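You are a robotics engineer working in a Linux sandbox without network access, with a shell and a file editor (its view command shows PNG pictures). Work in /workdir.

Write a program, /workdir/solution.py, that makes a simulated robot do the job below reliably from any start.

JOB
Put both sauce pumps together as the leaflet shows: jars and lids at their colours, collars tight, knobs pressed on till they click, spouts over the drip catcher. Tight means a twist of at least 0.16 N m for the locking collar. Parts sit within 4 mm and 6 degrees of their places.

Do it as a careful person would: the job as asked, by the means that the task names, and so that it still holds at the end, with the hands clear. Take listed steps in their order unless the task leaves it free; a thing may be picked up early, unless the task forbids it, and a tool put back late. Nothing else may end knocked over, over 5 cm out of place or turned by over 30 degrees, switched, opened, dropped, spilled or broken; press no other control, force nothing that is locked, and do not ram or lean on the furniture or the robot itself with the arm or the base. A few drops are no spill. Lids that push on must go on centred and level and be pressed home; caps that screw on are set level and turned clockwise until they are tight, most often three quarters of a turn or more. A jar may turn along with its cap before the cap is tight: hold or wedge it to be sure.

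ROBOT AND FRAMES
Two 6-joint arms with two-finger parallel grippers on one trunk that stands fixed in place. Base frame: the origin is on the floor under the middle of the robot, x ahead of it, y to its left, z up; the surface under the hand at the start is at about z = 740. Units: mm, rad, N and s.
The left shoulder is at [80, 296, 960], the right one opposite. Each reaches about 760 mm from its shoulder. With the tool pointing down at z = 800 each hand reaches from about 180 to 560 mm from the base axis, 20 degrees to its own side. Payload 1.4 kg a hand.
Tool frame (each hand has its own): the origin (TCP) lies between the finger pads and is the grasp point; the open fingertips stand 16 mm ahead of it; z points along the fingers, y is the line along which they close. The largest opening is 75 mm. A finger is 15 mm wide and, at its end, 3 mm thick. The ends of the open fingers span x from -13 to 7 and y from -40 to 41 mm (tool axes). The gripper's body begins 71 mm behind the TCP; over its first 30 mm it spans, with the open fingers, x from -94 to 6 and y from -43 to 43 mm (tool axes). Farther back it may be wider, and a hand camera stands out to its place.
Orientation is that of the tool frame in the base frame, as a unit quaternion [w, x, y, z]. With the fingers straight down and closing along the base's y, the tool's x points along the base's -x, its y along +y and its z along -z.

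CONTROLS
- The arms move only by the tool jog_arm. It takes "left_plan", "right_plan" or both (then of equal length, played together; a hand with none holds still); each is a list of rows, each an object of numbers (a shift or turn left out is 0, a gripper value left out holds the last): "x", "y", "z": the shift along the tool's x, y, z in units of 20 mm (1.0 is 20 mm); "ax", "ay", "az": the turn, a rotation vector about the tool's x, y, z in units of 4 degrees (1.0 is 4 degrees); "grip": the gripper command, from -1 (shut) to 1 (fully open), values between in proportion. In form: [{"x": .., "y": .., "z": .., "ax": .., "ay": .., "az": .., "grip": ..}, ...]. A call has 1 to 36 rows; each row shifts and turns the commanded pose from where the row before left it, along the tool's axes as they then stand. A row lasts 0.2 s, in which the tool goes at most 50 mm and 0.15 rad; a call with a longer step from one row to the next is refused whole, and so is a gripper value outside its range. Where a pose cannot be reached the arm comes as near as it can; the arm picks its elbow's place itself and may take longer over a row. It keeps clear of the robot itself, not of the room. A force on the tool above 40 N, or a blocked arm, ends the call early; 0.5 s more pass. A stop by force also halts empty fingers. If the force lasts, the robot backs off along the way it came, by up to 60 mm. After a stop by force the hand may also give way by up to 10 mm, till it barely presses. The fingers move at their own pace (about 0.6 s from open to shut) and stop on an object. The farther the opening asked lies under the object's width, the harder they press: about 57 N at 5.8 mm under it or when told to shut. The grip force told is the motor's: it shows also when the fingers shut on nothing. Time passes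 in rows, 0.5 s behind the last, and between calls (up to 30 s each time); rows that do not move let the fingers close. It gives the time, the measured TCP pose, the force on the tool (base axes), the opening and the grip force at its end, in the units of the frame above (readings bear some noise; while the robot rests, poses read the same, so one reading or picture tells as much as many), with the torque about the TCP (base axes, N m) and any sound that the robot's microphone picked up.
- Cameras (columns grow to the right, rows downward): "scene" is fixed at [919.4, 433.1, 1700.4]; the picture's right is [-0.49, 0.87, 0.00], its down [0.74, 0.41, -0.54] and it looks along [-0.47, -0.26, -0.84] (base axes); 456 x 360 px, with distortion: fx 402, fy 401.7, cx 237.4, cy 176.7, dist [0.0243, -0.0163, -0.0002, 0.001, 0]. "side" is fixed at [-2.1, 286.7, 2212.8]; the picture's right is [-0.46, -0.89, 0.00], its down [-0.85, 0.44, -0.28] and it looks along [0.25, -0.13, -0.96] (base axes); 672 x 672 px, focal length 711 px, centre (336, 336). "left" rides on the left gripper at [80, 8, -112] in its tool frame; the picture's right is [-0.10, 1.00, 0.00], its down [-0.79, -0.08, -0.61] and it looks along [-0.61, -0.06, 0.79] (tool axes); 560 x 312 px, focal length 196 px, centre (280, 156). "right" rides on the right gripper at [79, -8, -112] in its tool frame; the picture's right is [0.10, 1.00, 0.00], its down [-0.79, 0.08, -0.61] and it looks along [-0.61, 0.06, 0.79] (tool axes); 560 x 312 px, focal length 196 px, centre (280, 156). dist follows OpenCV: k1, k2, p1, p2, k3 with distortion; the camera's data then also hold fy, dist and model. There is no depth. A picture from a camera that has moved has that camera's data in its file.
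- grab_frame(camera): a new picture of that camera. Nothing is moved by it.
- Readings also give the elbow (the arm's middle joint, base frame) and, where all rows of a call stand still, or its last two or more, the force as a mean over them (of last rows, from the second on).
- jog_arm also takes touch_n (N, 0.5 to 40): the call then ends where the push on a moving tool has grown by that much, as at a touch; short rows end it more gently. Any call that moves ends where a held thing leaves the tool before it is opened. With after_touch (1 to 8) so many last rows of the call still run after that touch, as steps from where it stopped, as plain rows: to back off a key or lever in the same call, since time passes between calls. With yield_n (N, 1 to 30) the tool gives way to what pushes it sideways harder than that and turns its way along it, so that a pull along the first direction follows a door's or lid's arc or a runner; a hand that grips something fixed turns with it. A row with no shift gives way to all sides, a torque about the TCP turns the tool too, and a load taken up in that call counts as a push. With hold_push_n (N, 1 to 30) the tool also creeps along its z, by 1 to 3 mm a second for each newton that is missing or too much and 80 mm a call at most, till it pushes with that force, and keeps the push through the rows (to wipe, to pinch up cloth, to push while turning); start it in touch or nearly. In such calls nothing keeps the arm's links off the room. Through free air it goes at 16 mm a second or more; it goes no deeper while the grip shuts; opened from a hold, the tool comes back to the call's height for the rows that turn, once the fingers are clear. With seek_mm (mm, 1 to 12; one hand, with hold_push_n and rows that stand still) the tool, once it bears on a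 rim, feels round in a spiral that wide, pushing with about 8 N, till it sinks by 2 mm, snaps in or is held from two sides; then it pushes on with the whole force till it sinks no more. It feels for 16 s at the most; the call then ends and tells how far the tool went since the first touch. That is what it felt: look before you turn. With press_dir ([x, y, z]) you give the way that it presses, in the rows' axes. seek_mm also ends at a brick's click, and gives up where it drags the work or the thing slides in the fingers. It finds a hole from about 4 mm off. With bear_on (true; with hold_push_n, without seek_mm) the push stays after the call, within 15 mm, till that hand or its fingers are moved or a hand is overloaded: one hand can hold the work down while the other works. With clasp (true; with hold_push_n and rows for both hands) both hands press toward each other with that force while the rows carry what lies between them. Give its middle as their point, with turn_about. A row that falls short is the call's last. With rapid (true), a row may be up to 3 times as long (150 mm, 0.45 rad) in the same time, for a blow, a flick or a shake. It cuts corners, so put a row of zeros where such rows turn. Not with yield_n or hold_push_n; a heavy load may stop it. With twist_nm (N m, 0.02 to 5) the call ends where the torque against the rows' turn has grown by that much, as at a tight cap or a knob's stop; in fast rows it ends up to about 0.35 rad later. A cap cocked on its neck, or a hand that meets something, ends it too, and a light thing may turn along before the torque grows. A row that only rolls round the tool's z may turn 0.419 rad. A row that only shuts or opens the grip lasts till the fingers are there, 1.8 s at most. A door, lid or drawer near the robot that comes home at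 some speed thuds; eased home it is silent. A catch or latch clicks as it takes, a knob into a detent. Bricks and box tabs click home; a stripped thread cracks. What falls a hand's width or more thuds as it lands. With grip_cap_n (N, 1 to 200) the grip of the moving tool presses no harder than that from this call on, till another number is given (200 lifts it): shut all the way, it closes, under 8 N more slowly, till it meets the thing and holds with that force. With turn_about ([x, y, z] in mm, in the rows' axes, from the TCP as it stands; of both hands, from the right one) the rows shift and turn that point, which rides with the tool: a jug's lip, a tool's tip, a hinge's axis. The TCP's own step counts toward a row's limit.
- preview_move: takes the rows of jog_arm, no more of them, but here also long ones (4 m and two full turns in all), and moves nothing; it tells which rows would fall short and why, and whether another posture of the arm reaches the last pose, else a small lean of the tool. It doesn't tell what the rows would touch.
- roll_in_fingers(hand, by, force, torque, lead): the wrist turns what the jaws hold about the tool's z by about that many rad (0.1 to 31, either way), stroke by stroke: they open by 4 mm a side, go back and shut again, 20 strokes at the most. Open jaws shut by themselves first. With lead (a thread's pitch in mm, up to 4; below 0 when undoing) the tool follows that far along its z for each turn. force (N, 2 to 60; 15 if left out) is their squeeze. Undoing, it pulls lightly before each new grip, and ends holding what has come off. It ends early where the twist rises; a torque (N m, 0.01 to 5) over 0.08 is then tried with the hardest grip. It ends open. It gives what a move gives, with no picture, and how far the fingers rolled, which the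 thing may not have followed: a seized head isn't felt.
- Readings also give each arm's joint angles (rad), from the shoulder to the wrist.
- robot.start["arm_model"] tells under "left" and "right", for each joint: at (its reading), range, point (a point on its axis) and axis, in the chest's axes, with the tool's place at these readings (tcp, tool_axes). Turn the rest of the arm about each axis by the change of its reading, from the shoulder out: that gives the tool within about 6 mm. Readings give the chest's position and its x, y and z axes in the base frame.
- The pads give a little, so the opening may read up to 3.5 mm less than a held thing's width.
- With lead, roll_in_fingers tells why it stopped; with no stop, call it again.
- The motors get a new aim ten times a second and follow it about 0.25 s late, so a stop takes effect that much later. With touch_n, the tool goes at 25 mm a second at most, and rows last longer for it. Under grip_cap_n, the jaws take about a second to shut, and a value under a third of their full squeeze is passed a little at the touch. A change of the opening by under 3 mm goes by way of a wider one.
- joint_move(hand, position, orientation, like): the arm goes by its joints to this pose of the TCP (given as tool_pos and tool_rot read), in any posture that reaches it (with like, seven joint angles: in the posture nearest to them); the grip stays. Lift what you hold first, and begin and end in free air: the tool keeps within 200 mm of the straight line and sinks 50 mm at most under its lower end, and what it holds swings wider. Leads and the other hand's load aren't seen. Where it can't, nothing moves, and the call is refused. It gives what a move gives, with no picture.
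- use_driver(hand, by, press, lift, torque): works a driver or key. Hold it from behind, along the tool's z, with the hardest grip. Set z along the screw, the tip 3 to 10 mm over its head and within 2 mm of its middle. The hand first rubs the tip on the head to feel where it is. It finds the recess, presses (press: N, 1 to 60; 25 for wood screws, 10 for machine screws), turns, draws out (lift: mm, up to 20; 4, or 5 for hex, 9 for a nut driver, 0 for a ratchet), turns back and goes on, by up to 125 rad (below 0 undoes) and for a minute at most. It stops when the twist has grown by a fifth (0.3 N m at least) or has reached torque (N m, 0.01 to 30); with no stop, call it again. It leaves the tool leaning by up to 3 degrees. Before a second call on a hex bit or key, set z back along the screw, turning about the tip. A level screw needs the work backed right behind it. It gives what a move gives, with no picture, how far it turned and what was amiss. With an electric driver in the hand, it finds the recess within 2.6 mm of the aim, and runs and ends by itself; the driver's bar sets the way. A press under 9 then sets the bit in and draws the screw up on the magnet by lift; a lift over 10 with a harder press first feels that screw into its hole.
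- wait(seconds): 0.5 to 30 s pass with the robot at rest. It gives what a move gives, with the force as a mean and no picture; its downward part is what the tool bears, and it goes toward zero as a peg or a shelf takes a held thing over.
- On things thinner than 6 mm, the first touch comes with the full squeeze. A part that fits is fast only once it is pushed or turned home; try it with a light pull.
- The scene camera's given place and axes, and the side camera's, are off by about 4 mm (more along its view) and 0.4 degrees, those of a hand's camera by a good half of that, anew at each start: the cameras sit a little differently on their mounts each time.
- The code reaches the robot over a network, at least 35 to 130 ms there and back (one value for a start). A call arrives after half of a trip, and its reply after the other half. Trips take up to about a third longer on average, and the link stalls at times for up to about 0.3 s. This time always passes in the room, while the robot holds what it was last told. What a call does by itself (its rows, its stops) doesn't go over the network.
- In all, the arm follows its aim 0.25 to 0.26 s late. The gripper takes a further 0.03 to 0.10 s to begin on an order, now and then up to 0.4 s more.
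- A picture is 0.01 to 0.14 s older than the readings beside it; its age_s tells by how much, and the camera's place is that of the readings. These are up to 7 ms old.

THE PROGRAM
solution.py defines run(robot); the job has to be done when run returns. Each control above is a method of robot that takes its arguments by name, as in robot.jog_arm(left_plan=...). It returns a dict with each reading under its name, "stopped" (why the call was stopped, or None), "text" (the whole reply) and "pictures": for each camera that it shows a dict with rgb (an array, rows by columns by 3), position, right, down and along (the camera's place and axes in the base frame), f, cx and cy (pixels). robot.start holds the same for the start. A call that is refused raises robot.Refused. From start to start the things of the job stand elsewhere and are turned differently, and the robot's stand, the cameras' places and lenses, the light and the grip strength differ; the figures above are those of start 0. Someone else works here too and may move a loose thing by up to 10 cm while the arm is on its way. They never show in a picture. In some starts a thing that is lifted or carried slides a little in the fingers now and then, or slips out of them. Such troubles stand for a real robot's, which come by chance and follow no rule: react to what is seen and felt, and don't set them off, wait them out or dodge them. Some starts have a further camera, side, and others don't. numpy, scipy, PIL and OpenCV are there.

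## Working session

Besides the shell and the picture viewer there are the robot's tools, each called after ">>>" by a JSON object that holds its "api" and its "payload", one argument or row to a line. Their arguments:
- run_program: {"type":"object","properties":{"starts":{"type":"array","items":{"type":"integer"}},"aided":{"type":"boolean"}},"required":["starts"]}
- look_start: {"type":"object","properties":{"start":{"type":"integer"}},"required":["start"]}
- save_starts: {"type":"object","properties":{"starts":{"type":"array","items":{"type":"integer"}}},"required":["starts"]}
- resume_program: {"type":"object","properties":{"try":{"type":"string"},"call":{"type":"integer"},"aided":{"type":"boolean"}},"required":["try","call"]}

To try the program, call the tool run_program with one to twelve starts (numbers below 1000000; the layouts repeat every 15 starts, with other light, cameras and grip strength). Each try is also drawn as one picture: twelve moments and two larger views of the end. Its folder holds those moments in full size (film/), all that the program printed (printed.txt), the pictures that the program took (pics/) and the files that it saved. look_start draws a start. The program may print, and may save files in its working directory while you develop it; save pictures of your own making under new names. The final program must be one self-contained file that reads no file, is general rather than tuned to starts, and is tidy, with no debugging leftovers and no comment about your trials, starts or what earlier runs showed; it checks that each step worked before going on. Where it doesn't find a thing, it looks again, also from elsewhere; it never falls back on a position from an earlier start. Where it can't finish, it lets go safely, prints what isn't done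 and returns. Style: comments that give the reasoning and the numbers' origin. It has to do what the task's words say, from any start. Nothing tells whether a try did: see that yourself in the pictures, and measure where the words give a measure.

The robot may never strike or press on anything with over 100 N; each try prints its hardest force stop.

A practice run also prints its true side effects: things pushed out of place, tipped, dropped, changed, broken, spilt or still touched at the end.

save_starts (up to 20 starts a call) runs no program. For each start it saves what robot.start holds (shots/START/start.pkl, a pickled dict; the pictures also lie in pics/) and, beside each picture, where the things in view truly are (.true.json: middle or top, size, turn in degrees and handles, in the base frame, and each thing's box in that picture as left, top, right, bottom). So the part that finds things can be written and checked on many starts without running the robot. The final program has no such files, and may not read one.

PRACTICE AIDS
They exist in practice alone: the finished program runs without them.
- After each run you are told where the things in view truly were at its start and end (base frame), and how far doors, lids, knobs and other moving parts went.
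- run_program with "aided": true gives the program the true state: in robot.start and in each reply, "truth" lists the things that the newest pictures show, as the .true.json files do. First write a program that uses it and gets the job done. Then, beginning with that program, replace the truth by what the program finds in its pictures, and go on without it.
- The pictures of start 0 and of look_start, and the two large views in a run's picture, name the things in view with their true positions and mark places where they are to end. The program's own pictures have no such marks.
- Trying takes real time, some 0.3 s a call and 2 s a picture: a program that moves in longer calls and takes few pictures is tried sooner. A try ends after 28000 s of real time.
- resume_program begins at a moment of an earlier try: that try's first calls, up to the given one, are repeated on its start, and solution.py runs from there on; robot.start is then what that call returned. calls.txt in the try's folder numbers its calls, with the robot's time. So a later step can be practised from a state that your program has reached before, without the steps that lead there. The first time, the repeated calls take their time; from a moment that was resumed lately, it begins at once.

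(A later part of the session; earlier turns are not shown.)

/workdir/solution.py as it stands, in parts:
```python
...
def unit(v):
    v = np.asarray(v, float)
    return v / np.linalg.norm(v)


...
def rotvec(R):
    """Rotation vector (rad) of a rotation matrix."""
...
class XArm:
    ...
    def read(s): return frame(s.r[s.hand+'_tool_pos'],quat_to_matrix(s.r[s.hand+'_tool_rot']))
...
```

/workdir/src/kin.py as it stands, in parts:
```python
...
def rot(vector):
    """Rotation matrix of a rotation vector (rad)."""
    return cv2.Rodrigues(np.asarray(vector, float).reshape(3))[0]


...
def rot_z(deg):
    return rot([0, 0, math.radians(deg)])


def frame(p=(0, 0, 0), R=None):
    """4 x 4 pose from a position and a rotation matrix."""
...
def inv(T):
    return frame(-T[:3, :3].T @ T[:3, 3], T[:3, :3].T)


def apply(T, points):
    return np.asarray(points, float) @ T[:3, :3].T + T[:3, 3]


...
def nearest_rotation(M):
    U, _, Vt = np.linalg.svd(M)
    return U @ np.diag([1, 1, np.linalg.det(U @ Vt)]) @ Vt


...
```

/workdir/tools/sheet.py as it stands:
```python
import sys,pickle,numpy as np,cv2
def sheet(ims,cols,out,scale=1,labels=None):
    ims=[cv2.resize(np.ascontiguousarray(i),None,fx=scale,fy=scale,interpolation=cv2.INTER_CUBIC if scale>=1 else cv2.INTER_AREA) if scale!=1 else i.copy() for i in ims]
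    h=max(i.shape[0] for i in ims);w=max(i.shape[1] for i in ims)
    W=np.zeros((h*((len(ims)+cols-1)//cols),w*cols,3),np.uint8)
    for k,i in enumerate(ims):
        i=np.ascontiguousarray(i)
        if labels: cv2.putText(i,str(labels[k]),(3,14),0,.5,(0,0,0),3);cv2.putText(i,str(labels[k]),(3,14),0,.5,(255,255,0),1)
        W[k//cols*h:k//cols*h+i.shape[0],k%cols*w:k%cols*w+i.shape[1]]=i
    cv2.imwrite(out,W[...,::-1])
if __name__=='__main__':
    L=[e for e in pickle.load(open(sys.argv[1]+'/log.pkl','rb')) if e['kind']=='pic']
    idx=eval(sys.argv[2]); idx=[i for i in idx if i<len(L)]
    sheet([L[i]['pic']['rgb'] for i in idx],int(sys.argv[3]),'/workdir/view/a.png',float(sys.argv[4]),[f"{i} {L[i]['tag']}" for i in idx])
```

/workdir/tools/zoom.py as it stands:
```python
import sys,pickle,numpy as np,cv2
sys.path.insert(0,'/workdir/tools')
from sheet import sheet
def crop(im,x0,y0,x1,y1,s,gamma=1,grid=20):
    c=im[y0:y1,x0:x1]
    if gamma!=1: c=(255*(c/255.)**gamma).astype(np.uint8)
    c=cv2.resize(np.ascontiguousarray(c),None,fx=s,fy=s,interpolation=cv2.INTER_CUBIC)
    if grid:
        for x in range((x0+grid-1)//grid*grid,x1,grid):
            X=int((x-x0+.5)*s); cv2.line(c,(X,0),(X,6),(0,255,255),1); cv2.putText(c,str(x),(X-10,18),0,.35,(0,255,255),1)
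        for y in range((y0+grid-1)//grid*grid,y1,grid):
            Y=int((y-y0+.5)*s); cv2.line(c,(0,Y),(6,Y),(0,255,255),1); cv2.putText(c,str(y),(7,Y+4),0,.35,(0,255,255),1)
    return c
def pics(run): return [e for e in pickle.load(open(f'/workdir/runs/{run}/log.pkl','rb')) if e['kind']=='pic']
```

View /workdir/view/a.png

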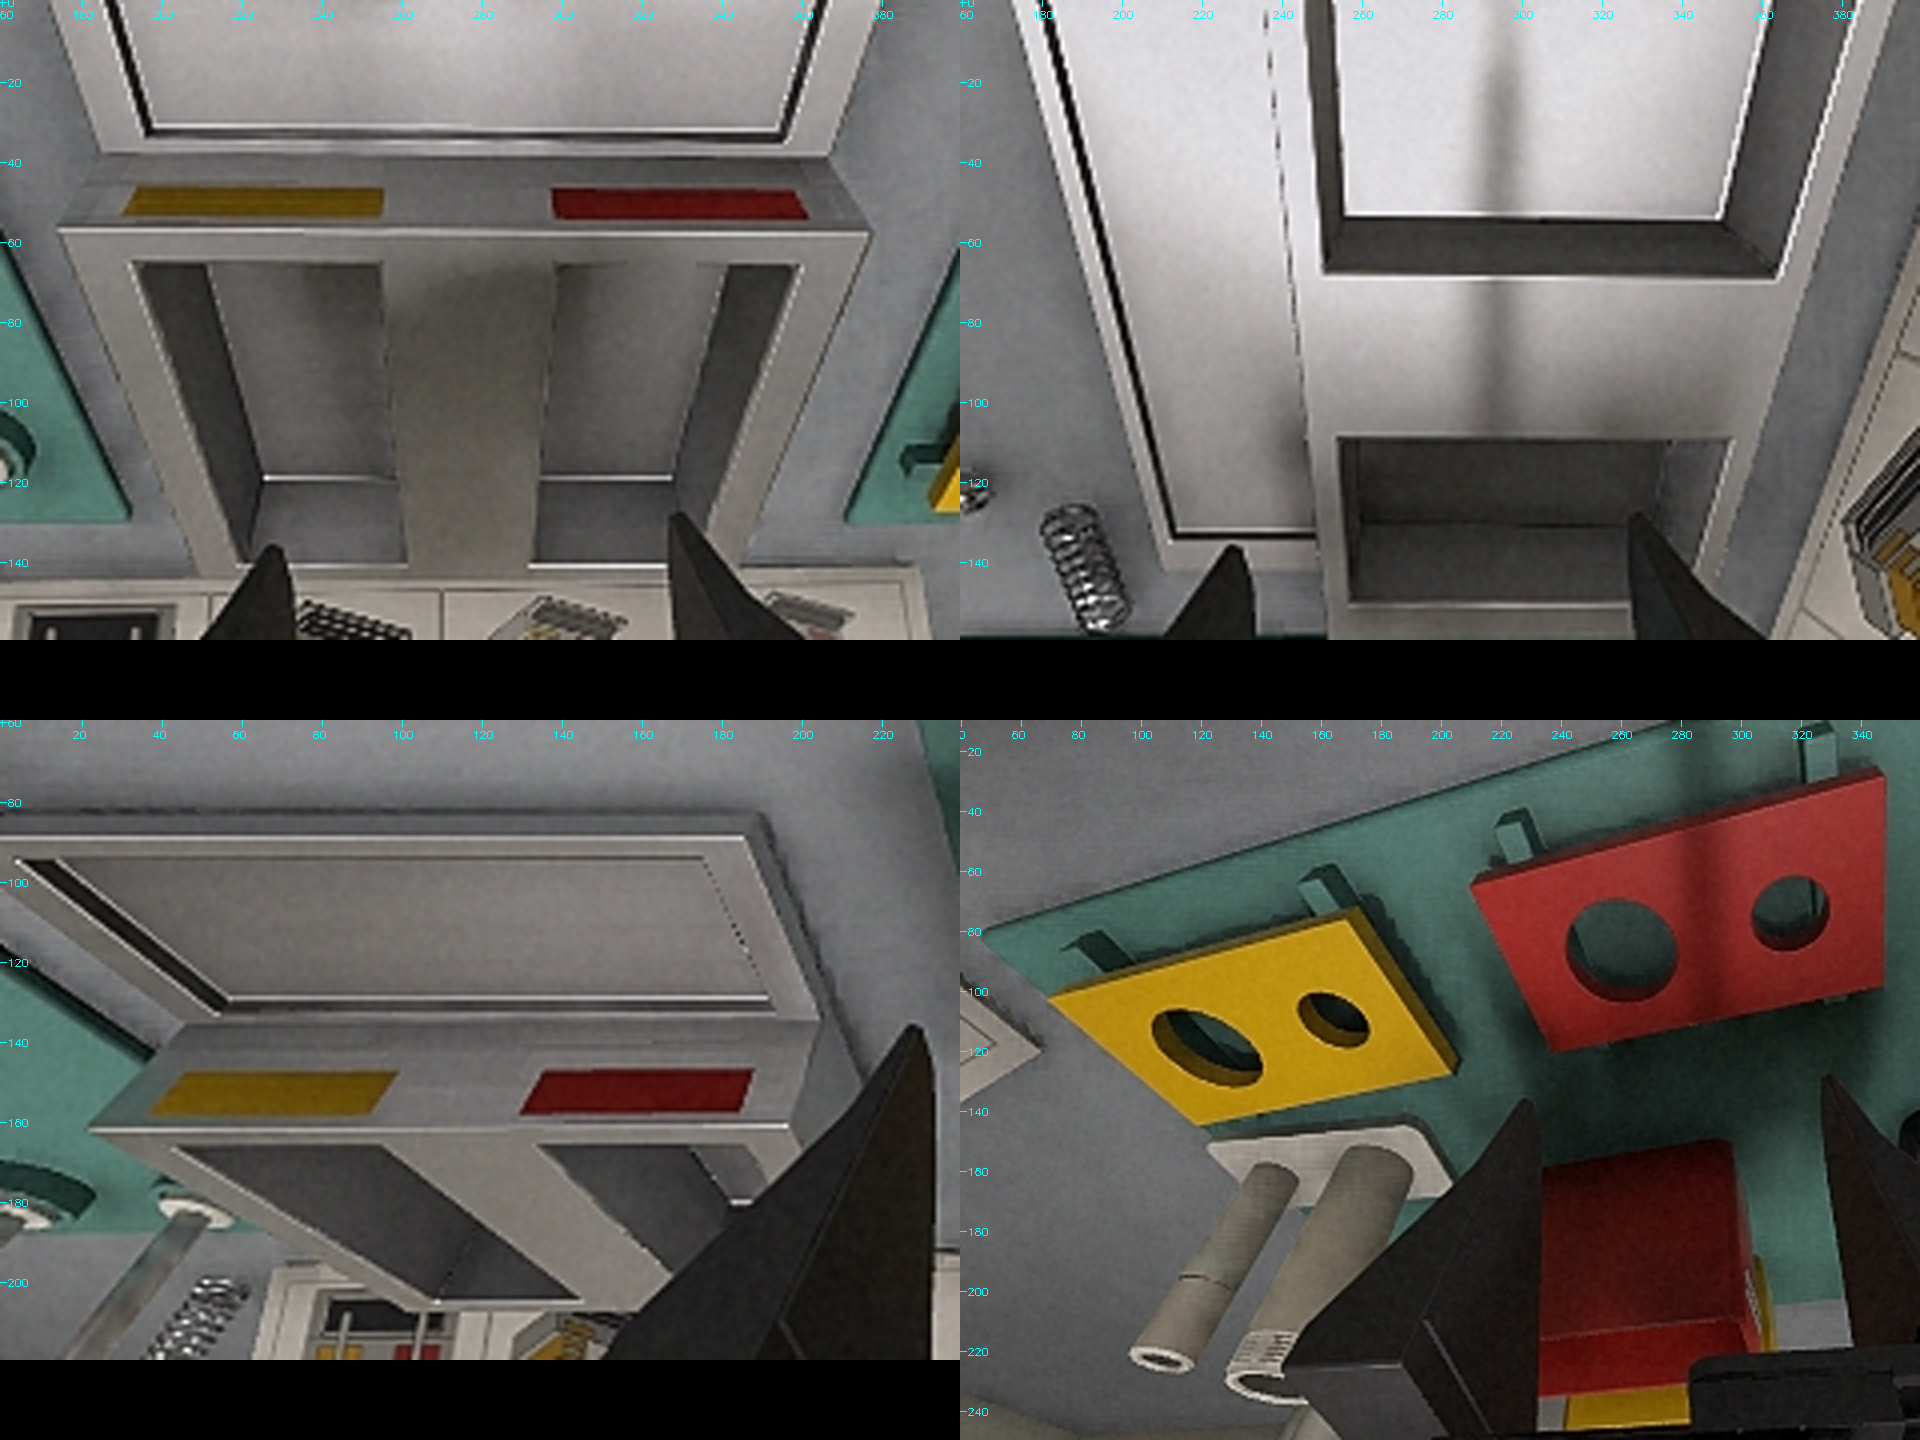

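```bash
cd /workdir; cat > tools/b0.py <<'EOF'
import sys;sys.path[:0]=['/workdir/tools','/workdir/src']
from zoom import *; from kin import *
from scipy.optimize import least_squares
np.set_printoptions(precision=2, suppress=True)
L=pics('003_start0')
def campose(c): return frame(c['position'],nearest_rotation(np.array([c['right'],c['down'],c['along']]).T))
P0=dict(yb=-30,xo=78,xi=20,pf=-22,pb=85,zf=8,zt=12,rx=82,rf=-88,rb=-34,zr=8,m0=20,m1=80,mz0=28,mz1=44)
W,D,H=95,93.5,52
obs={0:[('W,yb,H',174,56.8),('-W,yb,H',377.5,57.3),('xo,pf,H',192.8,65),('xi,pf,H',255.3,65),('xi,pb,H',261.3,140.8),('-xi,pf,H',298.8,65.3),('-xo,pf,H',359,65.8),('-xi,pb,H',292,141.3),('xo,pb,zf',225.3,119.3),('-xo,pb,zf',327.8,119.5),('W,yb,zt',185,37.8),('-W,yb,zt',366.8,38.5),('rx,rb,zt',196,34.3),('-rx,rb,zt',356,35.3),('rx,rb,zr',197,31.3),
('m1,yb,mz0',193.5,46),('m0,yb,mz0',255.5,46.5),('m0,yb,mz1',255.5,53.5),('m1,yb,mz1',190,53.3),('-m0,yb,mz0',297.3,46.3),('-m1,yb,mz0',358.3,47),('-m1,yb,mz1',361.8,54.3),('-m0,yb,mz1',298,54)],
3:[('-xi,pf,H',250.3,67.5),('-xi,pb,H',364,69.3),('-xi,pb,zf',350,54.3),('-xi,pf,zf',255.3,53.3),('xi,pf,H',254,108.8),('xi,pb,H',352.5,109),('xo,pf,H',256.8,150.3),('W,-D,zt',211,142),('rx,rf,zt',212.5,134.5)],
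6:[('-W,-D,zt',185.8,88.8),('-W,-D,0',190,82.8),('-rx,rf,zt',175.3,93.8),('rx,rf,zt',3,94),('rx,rb,zt',55,133.3),('-rx,rb,zt',194,132.5),('-W,yb,zt',204.5,134.3),('W,yb,H',21.5,162),('-W,yb,H',196.5,161.3),('W,D,H',101.5,207),('xo,pf,H',42.5,166),('xi,pf,H',95.5,165.5),('xi,pb,H',145,204.8),('xo,pb,H',107.5,205)]}
S=frame([486,165,740],rot_z(-90)); K=list(P0)
def res(x):
    p=dict(zip(K,x),W=W,D=D,H=H); r=[]
    for j,(i,o) in enumerate(obs.items()):
        d=x[len(K)+6*j:][:6]; C=campose(L[i]['pic']); C=frame(C[:3,3]+d[:3],rot(np.radians(d[3:]))@C[:3,:3])
        X=apply(inv(C)@S,[eval(e,{},p) for e,_,_ in o]); uv=X[:,:2]/X[:,2:]*195.9+[279.5,155.5]
        r+=list((uv-np.array([a[1:] for a in o])).ravel())
    return np.array(r)
s=least_squares(res,list(P0.values())+[0]*18)
print({k:round(v,1) for k,v in zip(K,s.x.tolist())}); print(s.x[len(K):].reshape(-1,6)); print(np.std(s.fun),abs(s.fun).max())
EOF
python3 tools/b0.py; python3 - <<'EOF'
import sys;sys.path.insert(0,'/workdir/tools')
from zoom import *
L=pics('003_start0'); g=lambda i:L[i]['pic']['rgb']
sheet([crop(g(10),100,30,380,200,3.4,.7),crop(g(12),220,0,400,110,5.3),crop(g(13),240,20,460,155,4.3),crop(g(7),330,10,560,180,3.4,.6)],2,'/workdir/view/a.png')
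EOF
```

```text
{'yb': -29.9, 'xo': 79.5, 'xi': 21.3, 'pf': -21.9, 'pb': 85.6, 'zf': 5.9, 'zt': 12.1, 'rx': 83.1, 'rf': -88.8, 'rb': -33.5, 'zr': 4.8, 'm0': 20.4, 'm1': 81.5, 'mz0': 30.7, 'mz1': 45.8}
[[ -5.2   -2.05   3.59   1.53   0.02   0.56]
 [  0.5    5.2    4.96   0.64  -0.2    0.12]
 [-10.23  -1.12   5.96   1.2   -0.09   0.6 ]]
0.4099212448021903 0.9450315743541751
```

View /workdir/view/a.png

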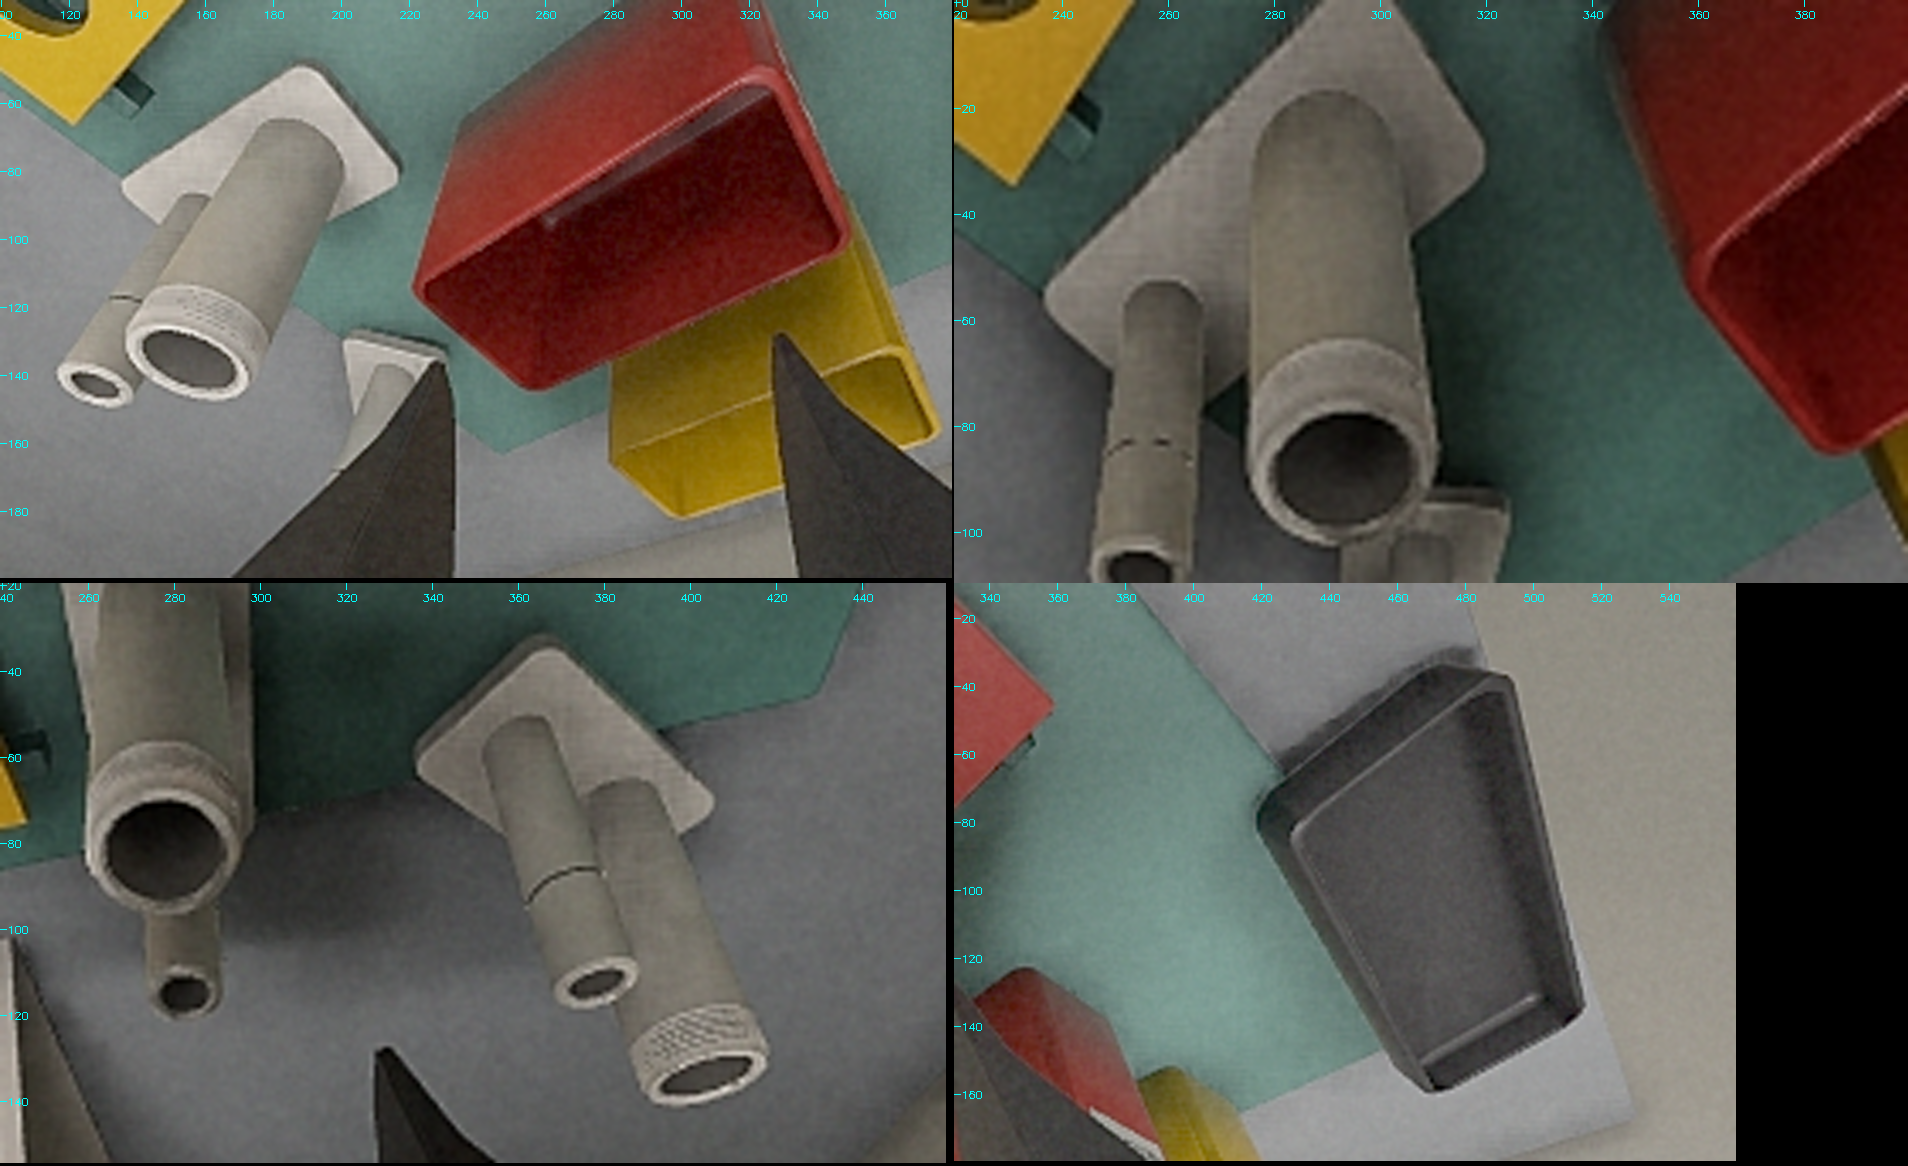

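```bash
cd /workdir
cat > src/shape.py <<'EOF'


# ---------------------------------------------------------------- shapes

def prism(x, y, half_x, half_y, z0, z1, corner=0.0):
    """An upright box with rounded corners."""
    return (x, y, half_x, half_y, z0, z1, corner)


def disc(x, y, radius, z0, z1):
    return prism(x, y, radius, radius, z0, z1, radius)


def prism_distance(prisms, p):
    """Signed distance of the points p to the nearest of the prisms."""
    x, y, hx, hy, z0, z1, r = prisms.T[:, :, None]
    dx, dy = np.abs(p[:, 0] - x) - (hx - r), np.abs(p[:, 1] - y) - (hy - r)
    side = np.hypot(np.maximum(dx, 0), np.maximum(dy, 0)) + np.minimum(np.maximum(dx, dy), 0) - r
    dz = np.maximum(z0 - p[:, 2], p[:, 2] - z1)
    return (np.hypot(np.maximum(side, 0), np.maximum(dz, 0)) + np.minimum(np.maximum(side, dz), 0)).min(0)


def spread(a, b, step):
    """Evenly spaced points between a and b, short of both ends."""
    a, b = np.array(a, float), np.array(b, float)
    n = max(1, round(np.linalg.norm(b - a) / step))
    return a + (b - a) * ((np.arange(n) + 0.5) / n)[:, None]


class Shape:
    """A part as prisms less hollows, plus round bars. It gives distances (for sight lines and for the room that the
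    hand needs) and the edges that a camera can see of it."""

    def __init__(self, solid, hollow=(), bars=(), lines=(), step=2.0):
        self.solid = np.array(solid, float).reshape(-1, 7)
        self.hollow = np.array(hollow, float).reshape(-1, 7) + [0, 0, 0, 0, -0.01, 0.01, 0]
        # A hollow that reaches a face is cut well through it.
        for h in self.hollow:
            for k, way in ((4, -1), (5, 1)):
                if prism_distance(self.solid, np.array([[h[0] + h[2] - 0.1, h[1], h[k] + 0.3 * way]]))[0] > 0:
                    h[k] += 2 * way
        self.bars = [(np.array(a, float), np.array(b, float), r) for a, b, r in bars]
        rows = []  # point, direction, radius: an edge has radius 0, else the point is on the axis of something round

        def line(a, b, radius=0.0):
            rows.extend([*p, *unit(np.subtract(b, a)), radius] for p in spread(a, b, step))

        for x, y, hx, hy, z0, z1, r in list(solid) + list(hollow):
            corners = [(x + sx * (hx - r), y + sy * (hy - r)) for sx, sy in ((1, 1), (-1, 1), (-1, -1), (1, -1))]
            for k, c in enumerate(corners):
                if k == 0 or hx > r:
                    line((*c, z0), (*c, z1), r)
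                n, out = corners[(k + 1) % 4], r * rot_z(90 * k + 90)[:2, 0]
                for z in (z0, z1):
                    if c != n:
                        line((*(c + out), z), (*(n + out), z))
                    if r:
                        for a in spread([k * math.pi / 2], [(k + 1) * math.pi / 2], min(step / r, 0.3))[:, 0]:
                            rows.append([c[0] + r * math.cos(a), c[1] + r * math.sin(a), z, -math.sin(a), math.cos(a), 0, 0])
        for a, b, r in self.bars:
            if (a != b).any():
                line(a, b, r)
        for a, b in lines:
            line(a, b)
        self.rows = np.array(rows, float).reshape(-1, 7)
        ends = [(x + s * hx, y + s * hy, z) for x, y, hx, hy, z0, z1, r in solid for s, z in ((-1, z0), (1, z1))]
        ends += [p + s * r for a, b, r in self.bars for p in (a, b) for s in (-1, 1)]
        self.low, self.high = np.min(ends, 0), np.max(ends, 0)
        self.middle, self.radius = (self.low + self.high) / 2, np.linalg.norm(self.high - self.low) / 2

    def distance(self, p):
        d = prism_distance(self.solid, p) if len(self.solid) else np.full(len(p), 1e3)
        if len(self.hollow):
            d = np.maximum(d, -prism_distance(self.hollow, p))
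        for a, b, r in self.bars:
            t = np.clip((p - a) @ (b - a) / max((b - a) @ (b - a), 1e-9), 0, 1)
            d = np.minimum(d, np.linalg.norm(p - a - t[:, None] * (b - a), axis=1) - r)
        return d

    def blocks(self, p, eye, margin=-0.25):
        """Which of the points p it hides from the eye; the rays are walked in steps of the free distance."""
        ray = eye - p
        length = np.linalg.norm(ray, axis=1)
        ray = ray / length[:, None]
        safe = np.where(np.abs(ray) < 1e-9, 1e-9, ray)
        a, b = (self.low - 3 - p) / safe, (self.high + 3 - p) / safe
        t, end = np.maximum(np.minimum(a, b).max(1), 0.8), np.minimum(np.maximum(a, b).min(1), length)
        hidden = np.zeros(len(p), bool)
        live = np.flatnonzero(t < end)
        while len(live):
            d = self.distance(p[live] + t[live, None] * ray[live]) - margin
            hidden[live[d < 0]] = True
            t[live] += np.maximum(d, 1.0 + 0.02 * t[live])
            live = live[(d >= 0) & (t[live] < end[live])]
        return hidden

    def outline(self, eye):
        """Points and directions of all edges, and of the outlines of round pieces as seen from the eye."""
        sharp, round_ = self.rows[self.rows[:, 6] == 0], self.rows[self.rows[:, 6] > 0]
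        points, along = [sharp[:, :3]], [sharp[:, 3:6]]
        c, t, r = round_[:, :3], round_[:, 3:6], round_[:, 6:]
        to_eye = eye - c
        to_eye -= (to_eye * t).sum(1, keepdims=True) * t
        far = np.maximum(np.linalg.norm(to_eye, axis=1, keepdims=True), 1e-6)
        cos = np.minimum(r / far, 1)
        for s in (-1, 1):
            points.append(c + r * (cos * to_eye + s * np.sqrt(1 - cos ** 2) * np.cross(t, to_eye)) / far)
            along.append(t)
        for a, b, r in self.bars:
            if (a == b).all():
                w, cos = unit(eye - a), r / np.linalg.norm(eye - a)
                u = unit(np.cross(w, [0.31, 0.83, 0.07]))
                angle = np.linspace(0, 2 * math.pi, 32, endpoint=False)[:, None]
                out = np.cos(angle) * u + np.sin(angle) * np.cross(w, u)
                points.append(a + r * (cos * w + math.sqrt(1 - cos ** 2) * out))
                along.append(np.cross(w, out))
        return np.vstack(points), np.vstack(along)

    def visible(self, points, eye):
        ok = np.abs(self.distance(points)) < 0.35
        ok[ok] = ~self.blocks(points[ok], eye)
        return ok
EOF
cat > src/view.py <<'EOF'


# ---------------------------------------------------------------- pictures and edge fitting

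def nudge(T, step):
    """The pose T shifted (mm) and turned (rad) along its own axes."""
    return T @ frame(step[:3], rot(step[3:]))


def gap(A, B):
    """The step for which nudge(A, step) is B."""
    D = inv(A) @ B
    return np.concatenate([D[:3, 3], rotvec(D[:3, :3])])


def lookup(image, uv):
    """Bilinear samples of a float image at points of any array shape (..., 2)."""
    flat = np.ascontiguousarray(uv, np.float32).reshape(-1, uv.shape[-2], 2)
    out = cv2.remap(image, flat, None, cv2.INTER_LINEAR, borderMode=cv2.BORDER_REPLICATE)
    return out.reshape(uv.shape[:-1] + image.shape[2:])


class Picture:
    """One picture of a hand camera, with its edges."""

    def __init__(self, data, covered=None):
        self.rgb = np.asarray(data['rgb'])
        self.f = float(data['f'])
        self.centre = np.array([data['cx'] - 0.5, data['cy'] - 0.5])  # pixel indices count from the first one's middle
        self.read = frame(data['position'], nearest_rotation(np.array([data['right'], data['down'], data['along']]).T))
        self.height, self.width = self.rgb.shape[:2]
        self.covered = np.zeros(self.rgb.shape[:2], bool) if covered is None else covered
        # The square root evens out the grain and keeps the edges of black parts.
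        self.tone = cv2.GaussianBlur(np.sqrt(self.rgb.astype(np.float32) * 128 + 400), (0, 0), 0.6)
        self.gx = cv2.Scharr(self.tone, cv2.CV_32F, 1, 0, scale=1 / 32)
        self.gy = cv2.Scharr(self.tone, cv2.CV_32F, 0, 1, scale=1 / 32)
        self.fields = {}

    def project(self, p):
        return p[..., :2] / np.maximum(p[..., 2:], 1.0) * self.f + self.centre

    def rays(self, uv):
        xy = (np.asarray(uv, float) - self.centre) / self.f
        return np.concatenate([xy, np.ones(xy.shape[:-1] + (1,))], -1)

    def shows(self, p, border=2):
        uv = self.project(p)
        ok = (p[:, 2] > 20) & (uv.min(1) > border) & (uv[:, 0] < self.width - 1 - border) & (uv[:, 1] < self.height - 1 - border)
        at = np.rint(uv[ok]).astype(int)
        ok[ok] = ~self.covered[at[:, 1], at[:, 0]]
        return ok

    def field(self, blur):
        """Thin edges as (cos, sin) of twice their normal's angle. Clutter of all directions averages to zero in it."""
        if not self.fields:
            xx, yy, xy = [(a * b).sum(2) / 3 for a, b in ((self.gx, self.gx), (self.gy, self.gy), (self.gx, self.gy))]
            strength = np.sqrt(xx + yy)
            thin = np.maximum(strength - cv2.GaussianBlur(strength, (0, 0), 1.6) - 0.15, 0)
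            scale = thin / (thin + 1.2) / (xx + yy + 1e-6) * ~self.covered
            self.fields[0] = np.dstack([(xx - yy) * scale, 2 * xy * scale]).astype(np.float32)
        if blur not in self.fields:
            self.fields[blur] = cv2.GaussianBlur(self.fields[0], (0, 0), blur) * np.float32(math.hypot(1, blur / 0.8))
        return self.fields[blur]


class Edges:
    """The edges of a shape that a picture should show if the shape has the pose T in the camera's frame."""

    def __init__(self, picture, shape, T, others=(), most=500):
        self.picture = picture
        eye = inv(T)[:3, 3]
        p, t = shape.outline(eye)
        ok = picture.shows(apply(T, p))
        ok[ok] = shape.visible(p[ok], eye)
        for other, U in others:
            if ok.any():
                ok[ok] = ~other.blocks(apply(inv(U) @ T, p[ok]), inv(U)[:3, 3], 0.3)
        self.index = np.flatnonzero(ok)
        if len(self.index) > most:
            self.index = self.index[np.linspace(0, len(self.index) - 1, most).astype(int)]
        self.p, self.t = p[self.index], t[self.index]
        self.place(T)

    def place(self, T):
        """Sets the pixels, their normals, their weights and how they move with a nudge of T."""
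        pic, R = self.picture, T[:3, :3]
        c = apply(T, self.p)
        z = np.maximum(c[:, 2], 1.0)
        D = np.zeros((len(c), 2, 3))
        D[:, 0, 0] = D[:, 1, 1] = pic.f / z
        D[:, :, 2] = -pic.f * c[:, :2] / z[:, None] ** 2
        D = D @ R
        self.uv = pic.project(c)
        self.J = np.concatenate([D, np.cross(self.p[:, None, :], D)], 2)
        d = np.einsum('nij,nj->ni', D, self.t)
        length = np.linalg.norm(d, axis=1) + 1e-9
        self.normal = np.stack([-d[:, 1], d[:, 0]], 1) / length[:, None]
        self.weight = np.minimum(length * z / pic.f, 1.0)  # an edge seen end-on counts for little
        self.double = np.stack([self.normal[:, 0] ** 2 - self.normal[:, 1] ** 2, 2 * self.normal.prod(1)], 1)

    def scores(self, steps, blur):
        """Mean agreement with the picture's edges after each of the nudges."""
        moved = self.uv + (self.J.reshape(-1, 6) @ steps.T).T.reshape(len(steps), -1, 2)
        seen = lookup(self.picture.field(blur), moved)
        return seen.reshape(len(steps), -1) @ (self.double * self.weight[:, None]).ravel().astype(np.float32) / self.weight.sum()

    def match(self, reach):
        """For each point the offset (pixels along its normal) of the best edge within reach, and that edge's worth."""
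        s = np.arange(-reach - 1, reach + 1.01, 0.5)
        at = self.uv[:, None, :] + s[None, :, None] * self.normal[:, None, :]
        gx, gy = lookup(self.picture.gx, at), lookup(self.picture.gy, at)
        nx, ny = self.normal[:, 0, None, None], self.normal[:, 1, None, None]
        across = np.sqrt(((gx * nx + gy * ny) ** 2).mean(2))
        whole = np.sqrt((gx * gx + gy * gy).mean(2)) + 1e-6
        mid = across[:, 1:-1]
        peak = (mid >= across[:, :-2]) & (mid > across[:, 2:])
        worth = peak * mid ** 2 / (mid ** 2 + 6) * (mid / whole[:, 1:-1]) ** 6
        k = (worth * mid ** 0.3 * np.exp(-0.5 * (s[1:-1] / reach * 1.5) ** 2)).argmax(1)
        n = np.arange(len(k))
        a, b, c = across[n, k], across[n, k + 1], across[n, k + 2]
        return s[k + 1] + 0.25 * np.clip((a - c) / np.minimum(a - 2 * b + c, -1e-6), -1, 1), worth[n, k]


class Fit:
    """Where a shape is in a picture, from a guess T (in the camera's frame) and that guess's covariance."""

    def __init__(self, picture, shape, T, covariance, others=(), seed=0):
        self.T, self.score, self.count = T, 0.0, 0
        self.guess, self.prior = T, np.linalg.inv(covariance)
        root = np.linalg.cholesky(covariance)
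        random = np.random.default_rng(seed)
        # Coarse to fine: draw nudges, keep the best few, draw again round them, until they agree within a pixel.
        for attempt in range(2):
            edges = Edges(picture, shape, self.T, others, 160)
            if len(edges.p) < 12:
                return
            offset = gap(T, self.T)
            steps = random.standard_normal((1500 if attempt == 0 else 400, 6)) @ root.T
            steps[0] = 0
            across = np.einsum('ni,nij->nj', edges.normal, edges.J)
            for _ in range(7):
                scatter = float(np.sqrt(np.mean((across @ (steps - steps.mean(0)).T) ** 2)))
                if scatter < 0.6:
                    break
                blur = 0.7 if scatter < 2.5 else 1.4 if scatter < 7 else 2.8
                total = steps + offset
                worth = edges.scores(steps, blur) - 0.003 * ((total @ self.prior) * total).sum(1)
                best = steps[np.argsort(-worth)[:24]]
                width = 0.4 * np.linalg.cholesky(np.cov(best.T) + 0.01 * np.cov(steps.T) + 1e-4 * covariance)
                steps = np.vstack([best, np.repeat(best, 16, 0) + random.standard_normal((384, 6)) @ width.T])
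                if _ >= 3:
                    steps = np.vstack([best[:1], best[0] + 0.7 * (steps - steps.mean(0))])
            self.T = nudge(self.T, steps[0])
            if np.abs(edges.J @ steps[0]).max() < 6:
                break
            root = root * 0.35
        self.refine(picture, shape, others)

    def refine(self, picture, shape, others):
        """Least squares on the nearest edges, with less and less patience for those far off."""
        edges = self.edges = Edges(picture, shape, self.T, others)
        if len(edges.p) < 12:
            return
        for reach in (2.5, 2, 1.5, 1.5, 1.5):
            off, worth = edges.match(reach)
            A = np.einsum('ni,nij->nj', edges.normal, edges.J)
            step = np.zeros(6)
            for _ in range(3):
                w = edges.weight * worth / (1 + ((off - A @ step) / (0.4 * reach)) ** 2) ** 2
                # Neighbouring points err alike (bevels, blur), so a whole part is trusted like 40 points of 0.5 pixel.
                scale = min(0.4, 40 / max(w.sum(), 1)) / 0.5 ** 2
                H, g = scale * (A.T * w) @ A, scale * (A.T * w) @ off
                step = np.linalg.solve(H + self.prior, g - self.prior @ gap(self.guess, self.T))
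            self.T = nudge(self.T, step)
            edges.place(self.T)
        self.information, self.pull = H, g - H @ step
        self.off, self.found = off - A @ step, worth * np.exp(-0.5 * ((off - A @ step) / 0.8) ** 2)
        self.count = float(edges.weight.sum())
        self.score = float(edges.weight @ self.found) / self.count
EOF
cat > tools/lib.py <<'EOF'
import sys,pickle,time;sys.path[:0]=['/workdir/tools']
from zoom import *
for _f in ['kin','shape','view']: exec(compile(open(f'/workdir/src/{_f}.py').read(),_f,'exec'))
np.set_printoptions(precision=2, suppress=True, linewidth=170)
def draw(pic,items,box=None,s=3,gamma=.8):
    box=box or (0,0,pic.width,pic.height)
    c=crop(pic.rgb,*box,s,gamma,grid=0)
    for it in items:
        e=it.edges if hasattr(it,'edges') else it
        if not hasattr(e,'uv'): continue
        fo=getattr(it,'found',np.ones(len(e.uv)))
        for (u,v),w in zip(e.uv,fo):
            cv2.circle(c,(int((u-box[0]+.5)*s*4-2),int((v-box[1]+.5)*s*4-2)),3,(0,255,0) if w>.3 else (255,0,255),-1,cv2.LINE_AA,2)
    return c
def open_mask():
    m=np.zeros((312,560),np.uint8)
    cv2.fillPoly(m,[np.array([[224,132],[235,132],[236,240],[280,240],[280,217],[326,217],[323,122],[334,122],[360,158],[430,216],[426,250],[400,312],[170,312],[142,222],[165,190],[205,160]])],1)
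    return m
EOF
cat > tools/t_fit.py <<'EOF'
from lib import *
STAND=Shape([prism(0,31.75,95,61.75,0,52),prism(0,-61.75,95,31.75,0,12)],[prism(s*50,32,29,54,6,52) for s in(-1,1)]+[prism(0,-61,83,27.5,5,12)],
  lines=[((s*a,-30,z0),(s*b,-30,z1)) for s in(-1,1) for a,b,z0,z1 in((20,80,30,30),(20,80,46,46),(20,20,30,46),(80,80,30,46))],step=3)
L=pics('003_start0'); S=frame([486,165,740],rot_z(-90)); ims=[]
m=open_mask()>0
for i in [0,1,2,3,4,6]:
    t=time.time()
    p=Picture(L[i]['pic'],m); T=inv(p.read)@S
    # camera error as covariance in object frame
    Jc=np.array([gap(T,inv(nudge(np.eye(4),e*1e-4))@T)/1e-4 for e in np.eye(6)]).T
    C=Jc@np.diag([6,6,6,.03,.03,.03])**2@Jc.T
    f=Fit(p,STAND,T,C); Ct=S@inv(f.T)
    print(i,round(f.score,2),round(f.count),Ct[:3,3]-p.read[:3,3],np.degrees(rotvec(Ct[:3,:3]@p.read[:3,:3].T)),round(time.time()-t,2))
    ims.append(draw(p,[f],(0,0,450,210),2))
sheet(ims,2,'/workdir/view/a.png')
EOF
cd tools; OMP_NUM_THREADS=1 python3 t_fit.py
```

```text
0 0.74 461 [-5.9  -0.39  3.11] [ 1.13 -0.2   0.48] 0.09
1 0.64 442 [-8.49 -0.5   4.86] [ 1.69 -0.57  0.64] 0.05
2 0.63 446 [-2.39  5.18  4.7 ] [ 1.1  -0.11  0.23] 0.05
3 0.73 466 [-0.24  4.01  6.96] [ 1.17 -0.38  0.23] 0.04
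4 0.62 438 [-10.25   1.85  -0.87] [ 0.64 -1.22  0.12] 0.04
6 0.68 477 [-6.27  0.02  2.55] [ 0.68 -0.12  0.12] 0.04
```

View /workdir/view/a.png

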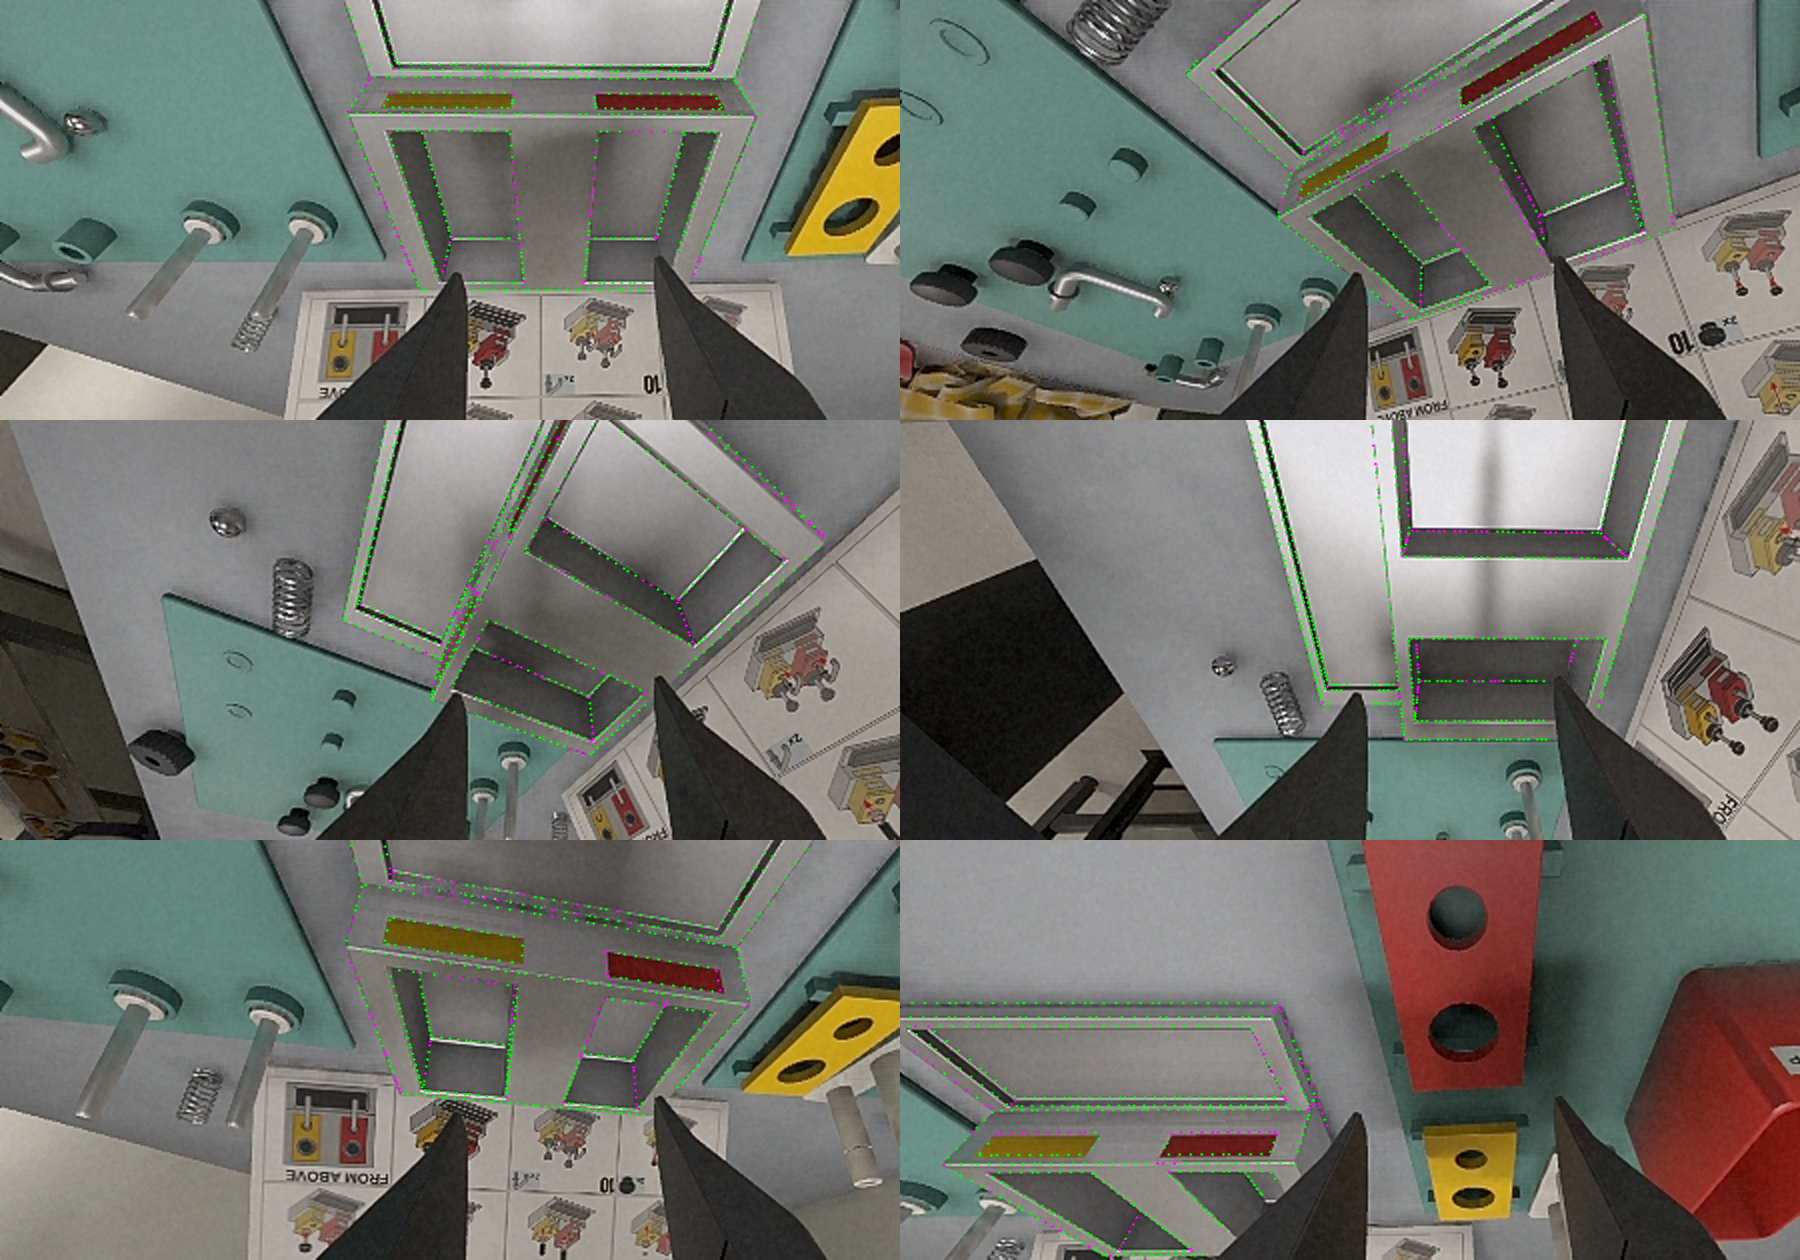

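```bash
cd /workdir/tools; python3 - <<'EOF'
from lib import *
L=pics('003_start0')
def ortho(i,x0,x1,y0,y1,z,s,dp=(0,0,0),dr=(0,0,0)):
    p=Picture(L[i]['pic']); C=frame(p.read[:3,3]+dp,rot(np.radians(dr))@p.read[:3,:3])
    xs=np.arange(x1,x0,-1/s);ys=np.arange(y1,y0,-1/s)
    P=np.stack([*np.meshgrid(xs,ys,indexing='ij'),np.full((len(xs),len(ys)),z)],-1)
    uv=p.project(apply(inv(C),P)).astype(np.float32)
    im=cv2.remap(p.rgb,uv,None,cv2.INTER_CUBIC)
    for x in range(int(x0//50*50),x1,50):
        cv2.putText(im,str(x),(8,int((x1-x)*s)+4),0,.4,(255,255,0),1); cv2.line(im,(0,int((x1-x)*s)),(6,int((x1-x)*s)),(255,255,0))
    for y in range(int(y0//50*50),y1,50):
        cv2.putText(im,str(y),(int((y1-y)*s)-10,18),0,.4,(255,255,0),1);cv2.line(im,(int((y1-y)*s),0),(int((y1-y)*s),6),(255,255,0))
    return im
sheet([ortho(20,250,650,-330,70,748,2),ortho(2,250,650,-330,70,748,2,[-2.39,5.18,4.7],[1.1,-.11,.23]),ortho(7,250,650,270,670,748,2,[-6,2,3],[1,-.1,.2]),ortho(13,250,650,270,670,748,2,[-6,2,3],[1,-.1,.2])],2,'/workdir/view/a.png')
EOF
```

```text
(no output)
```

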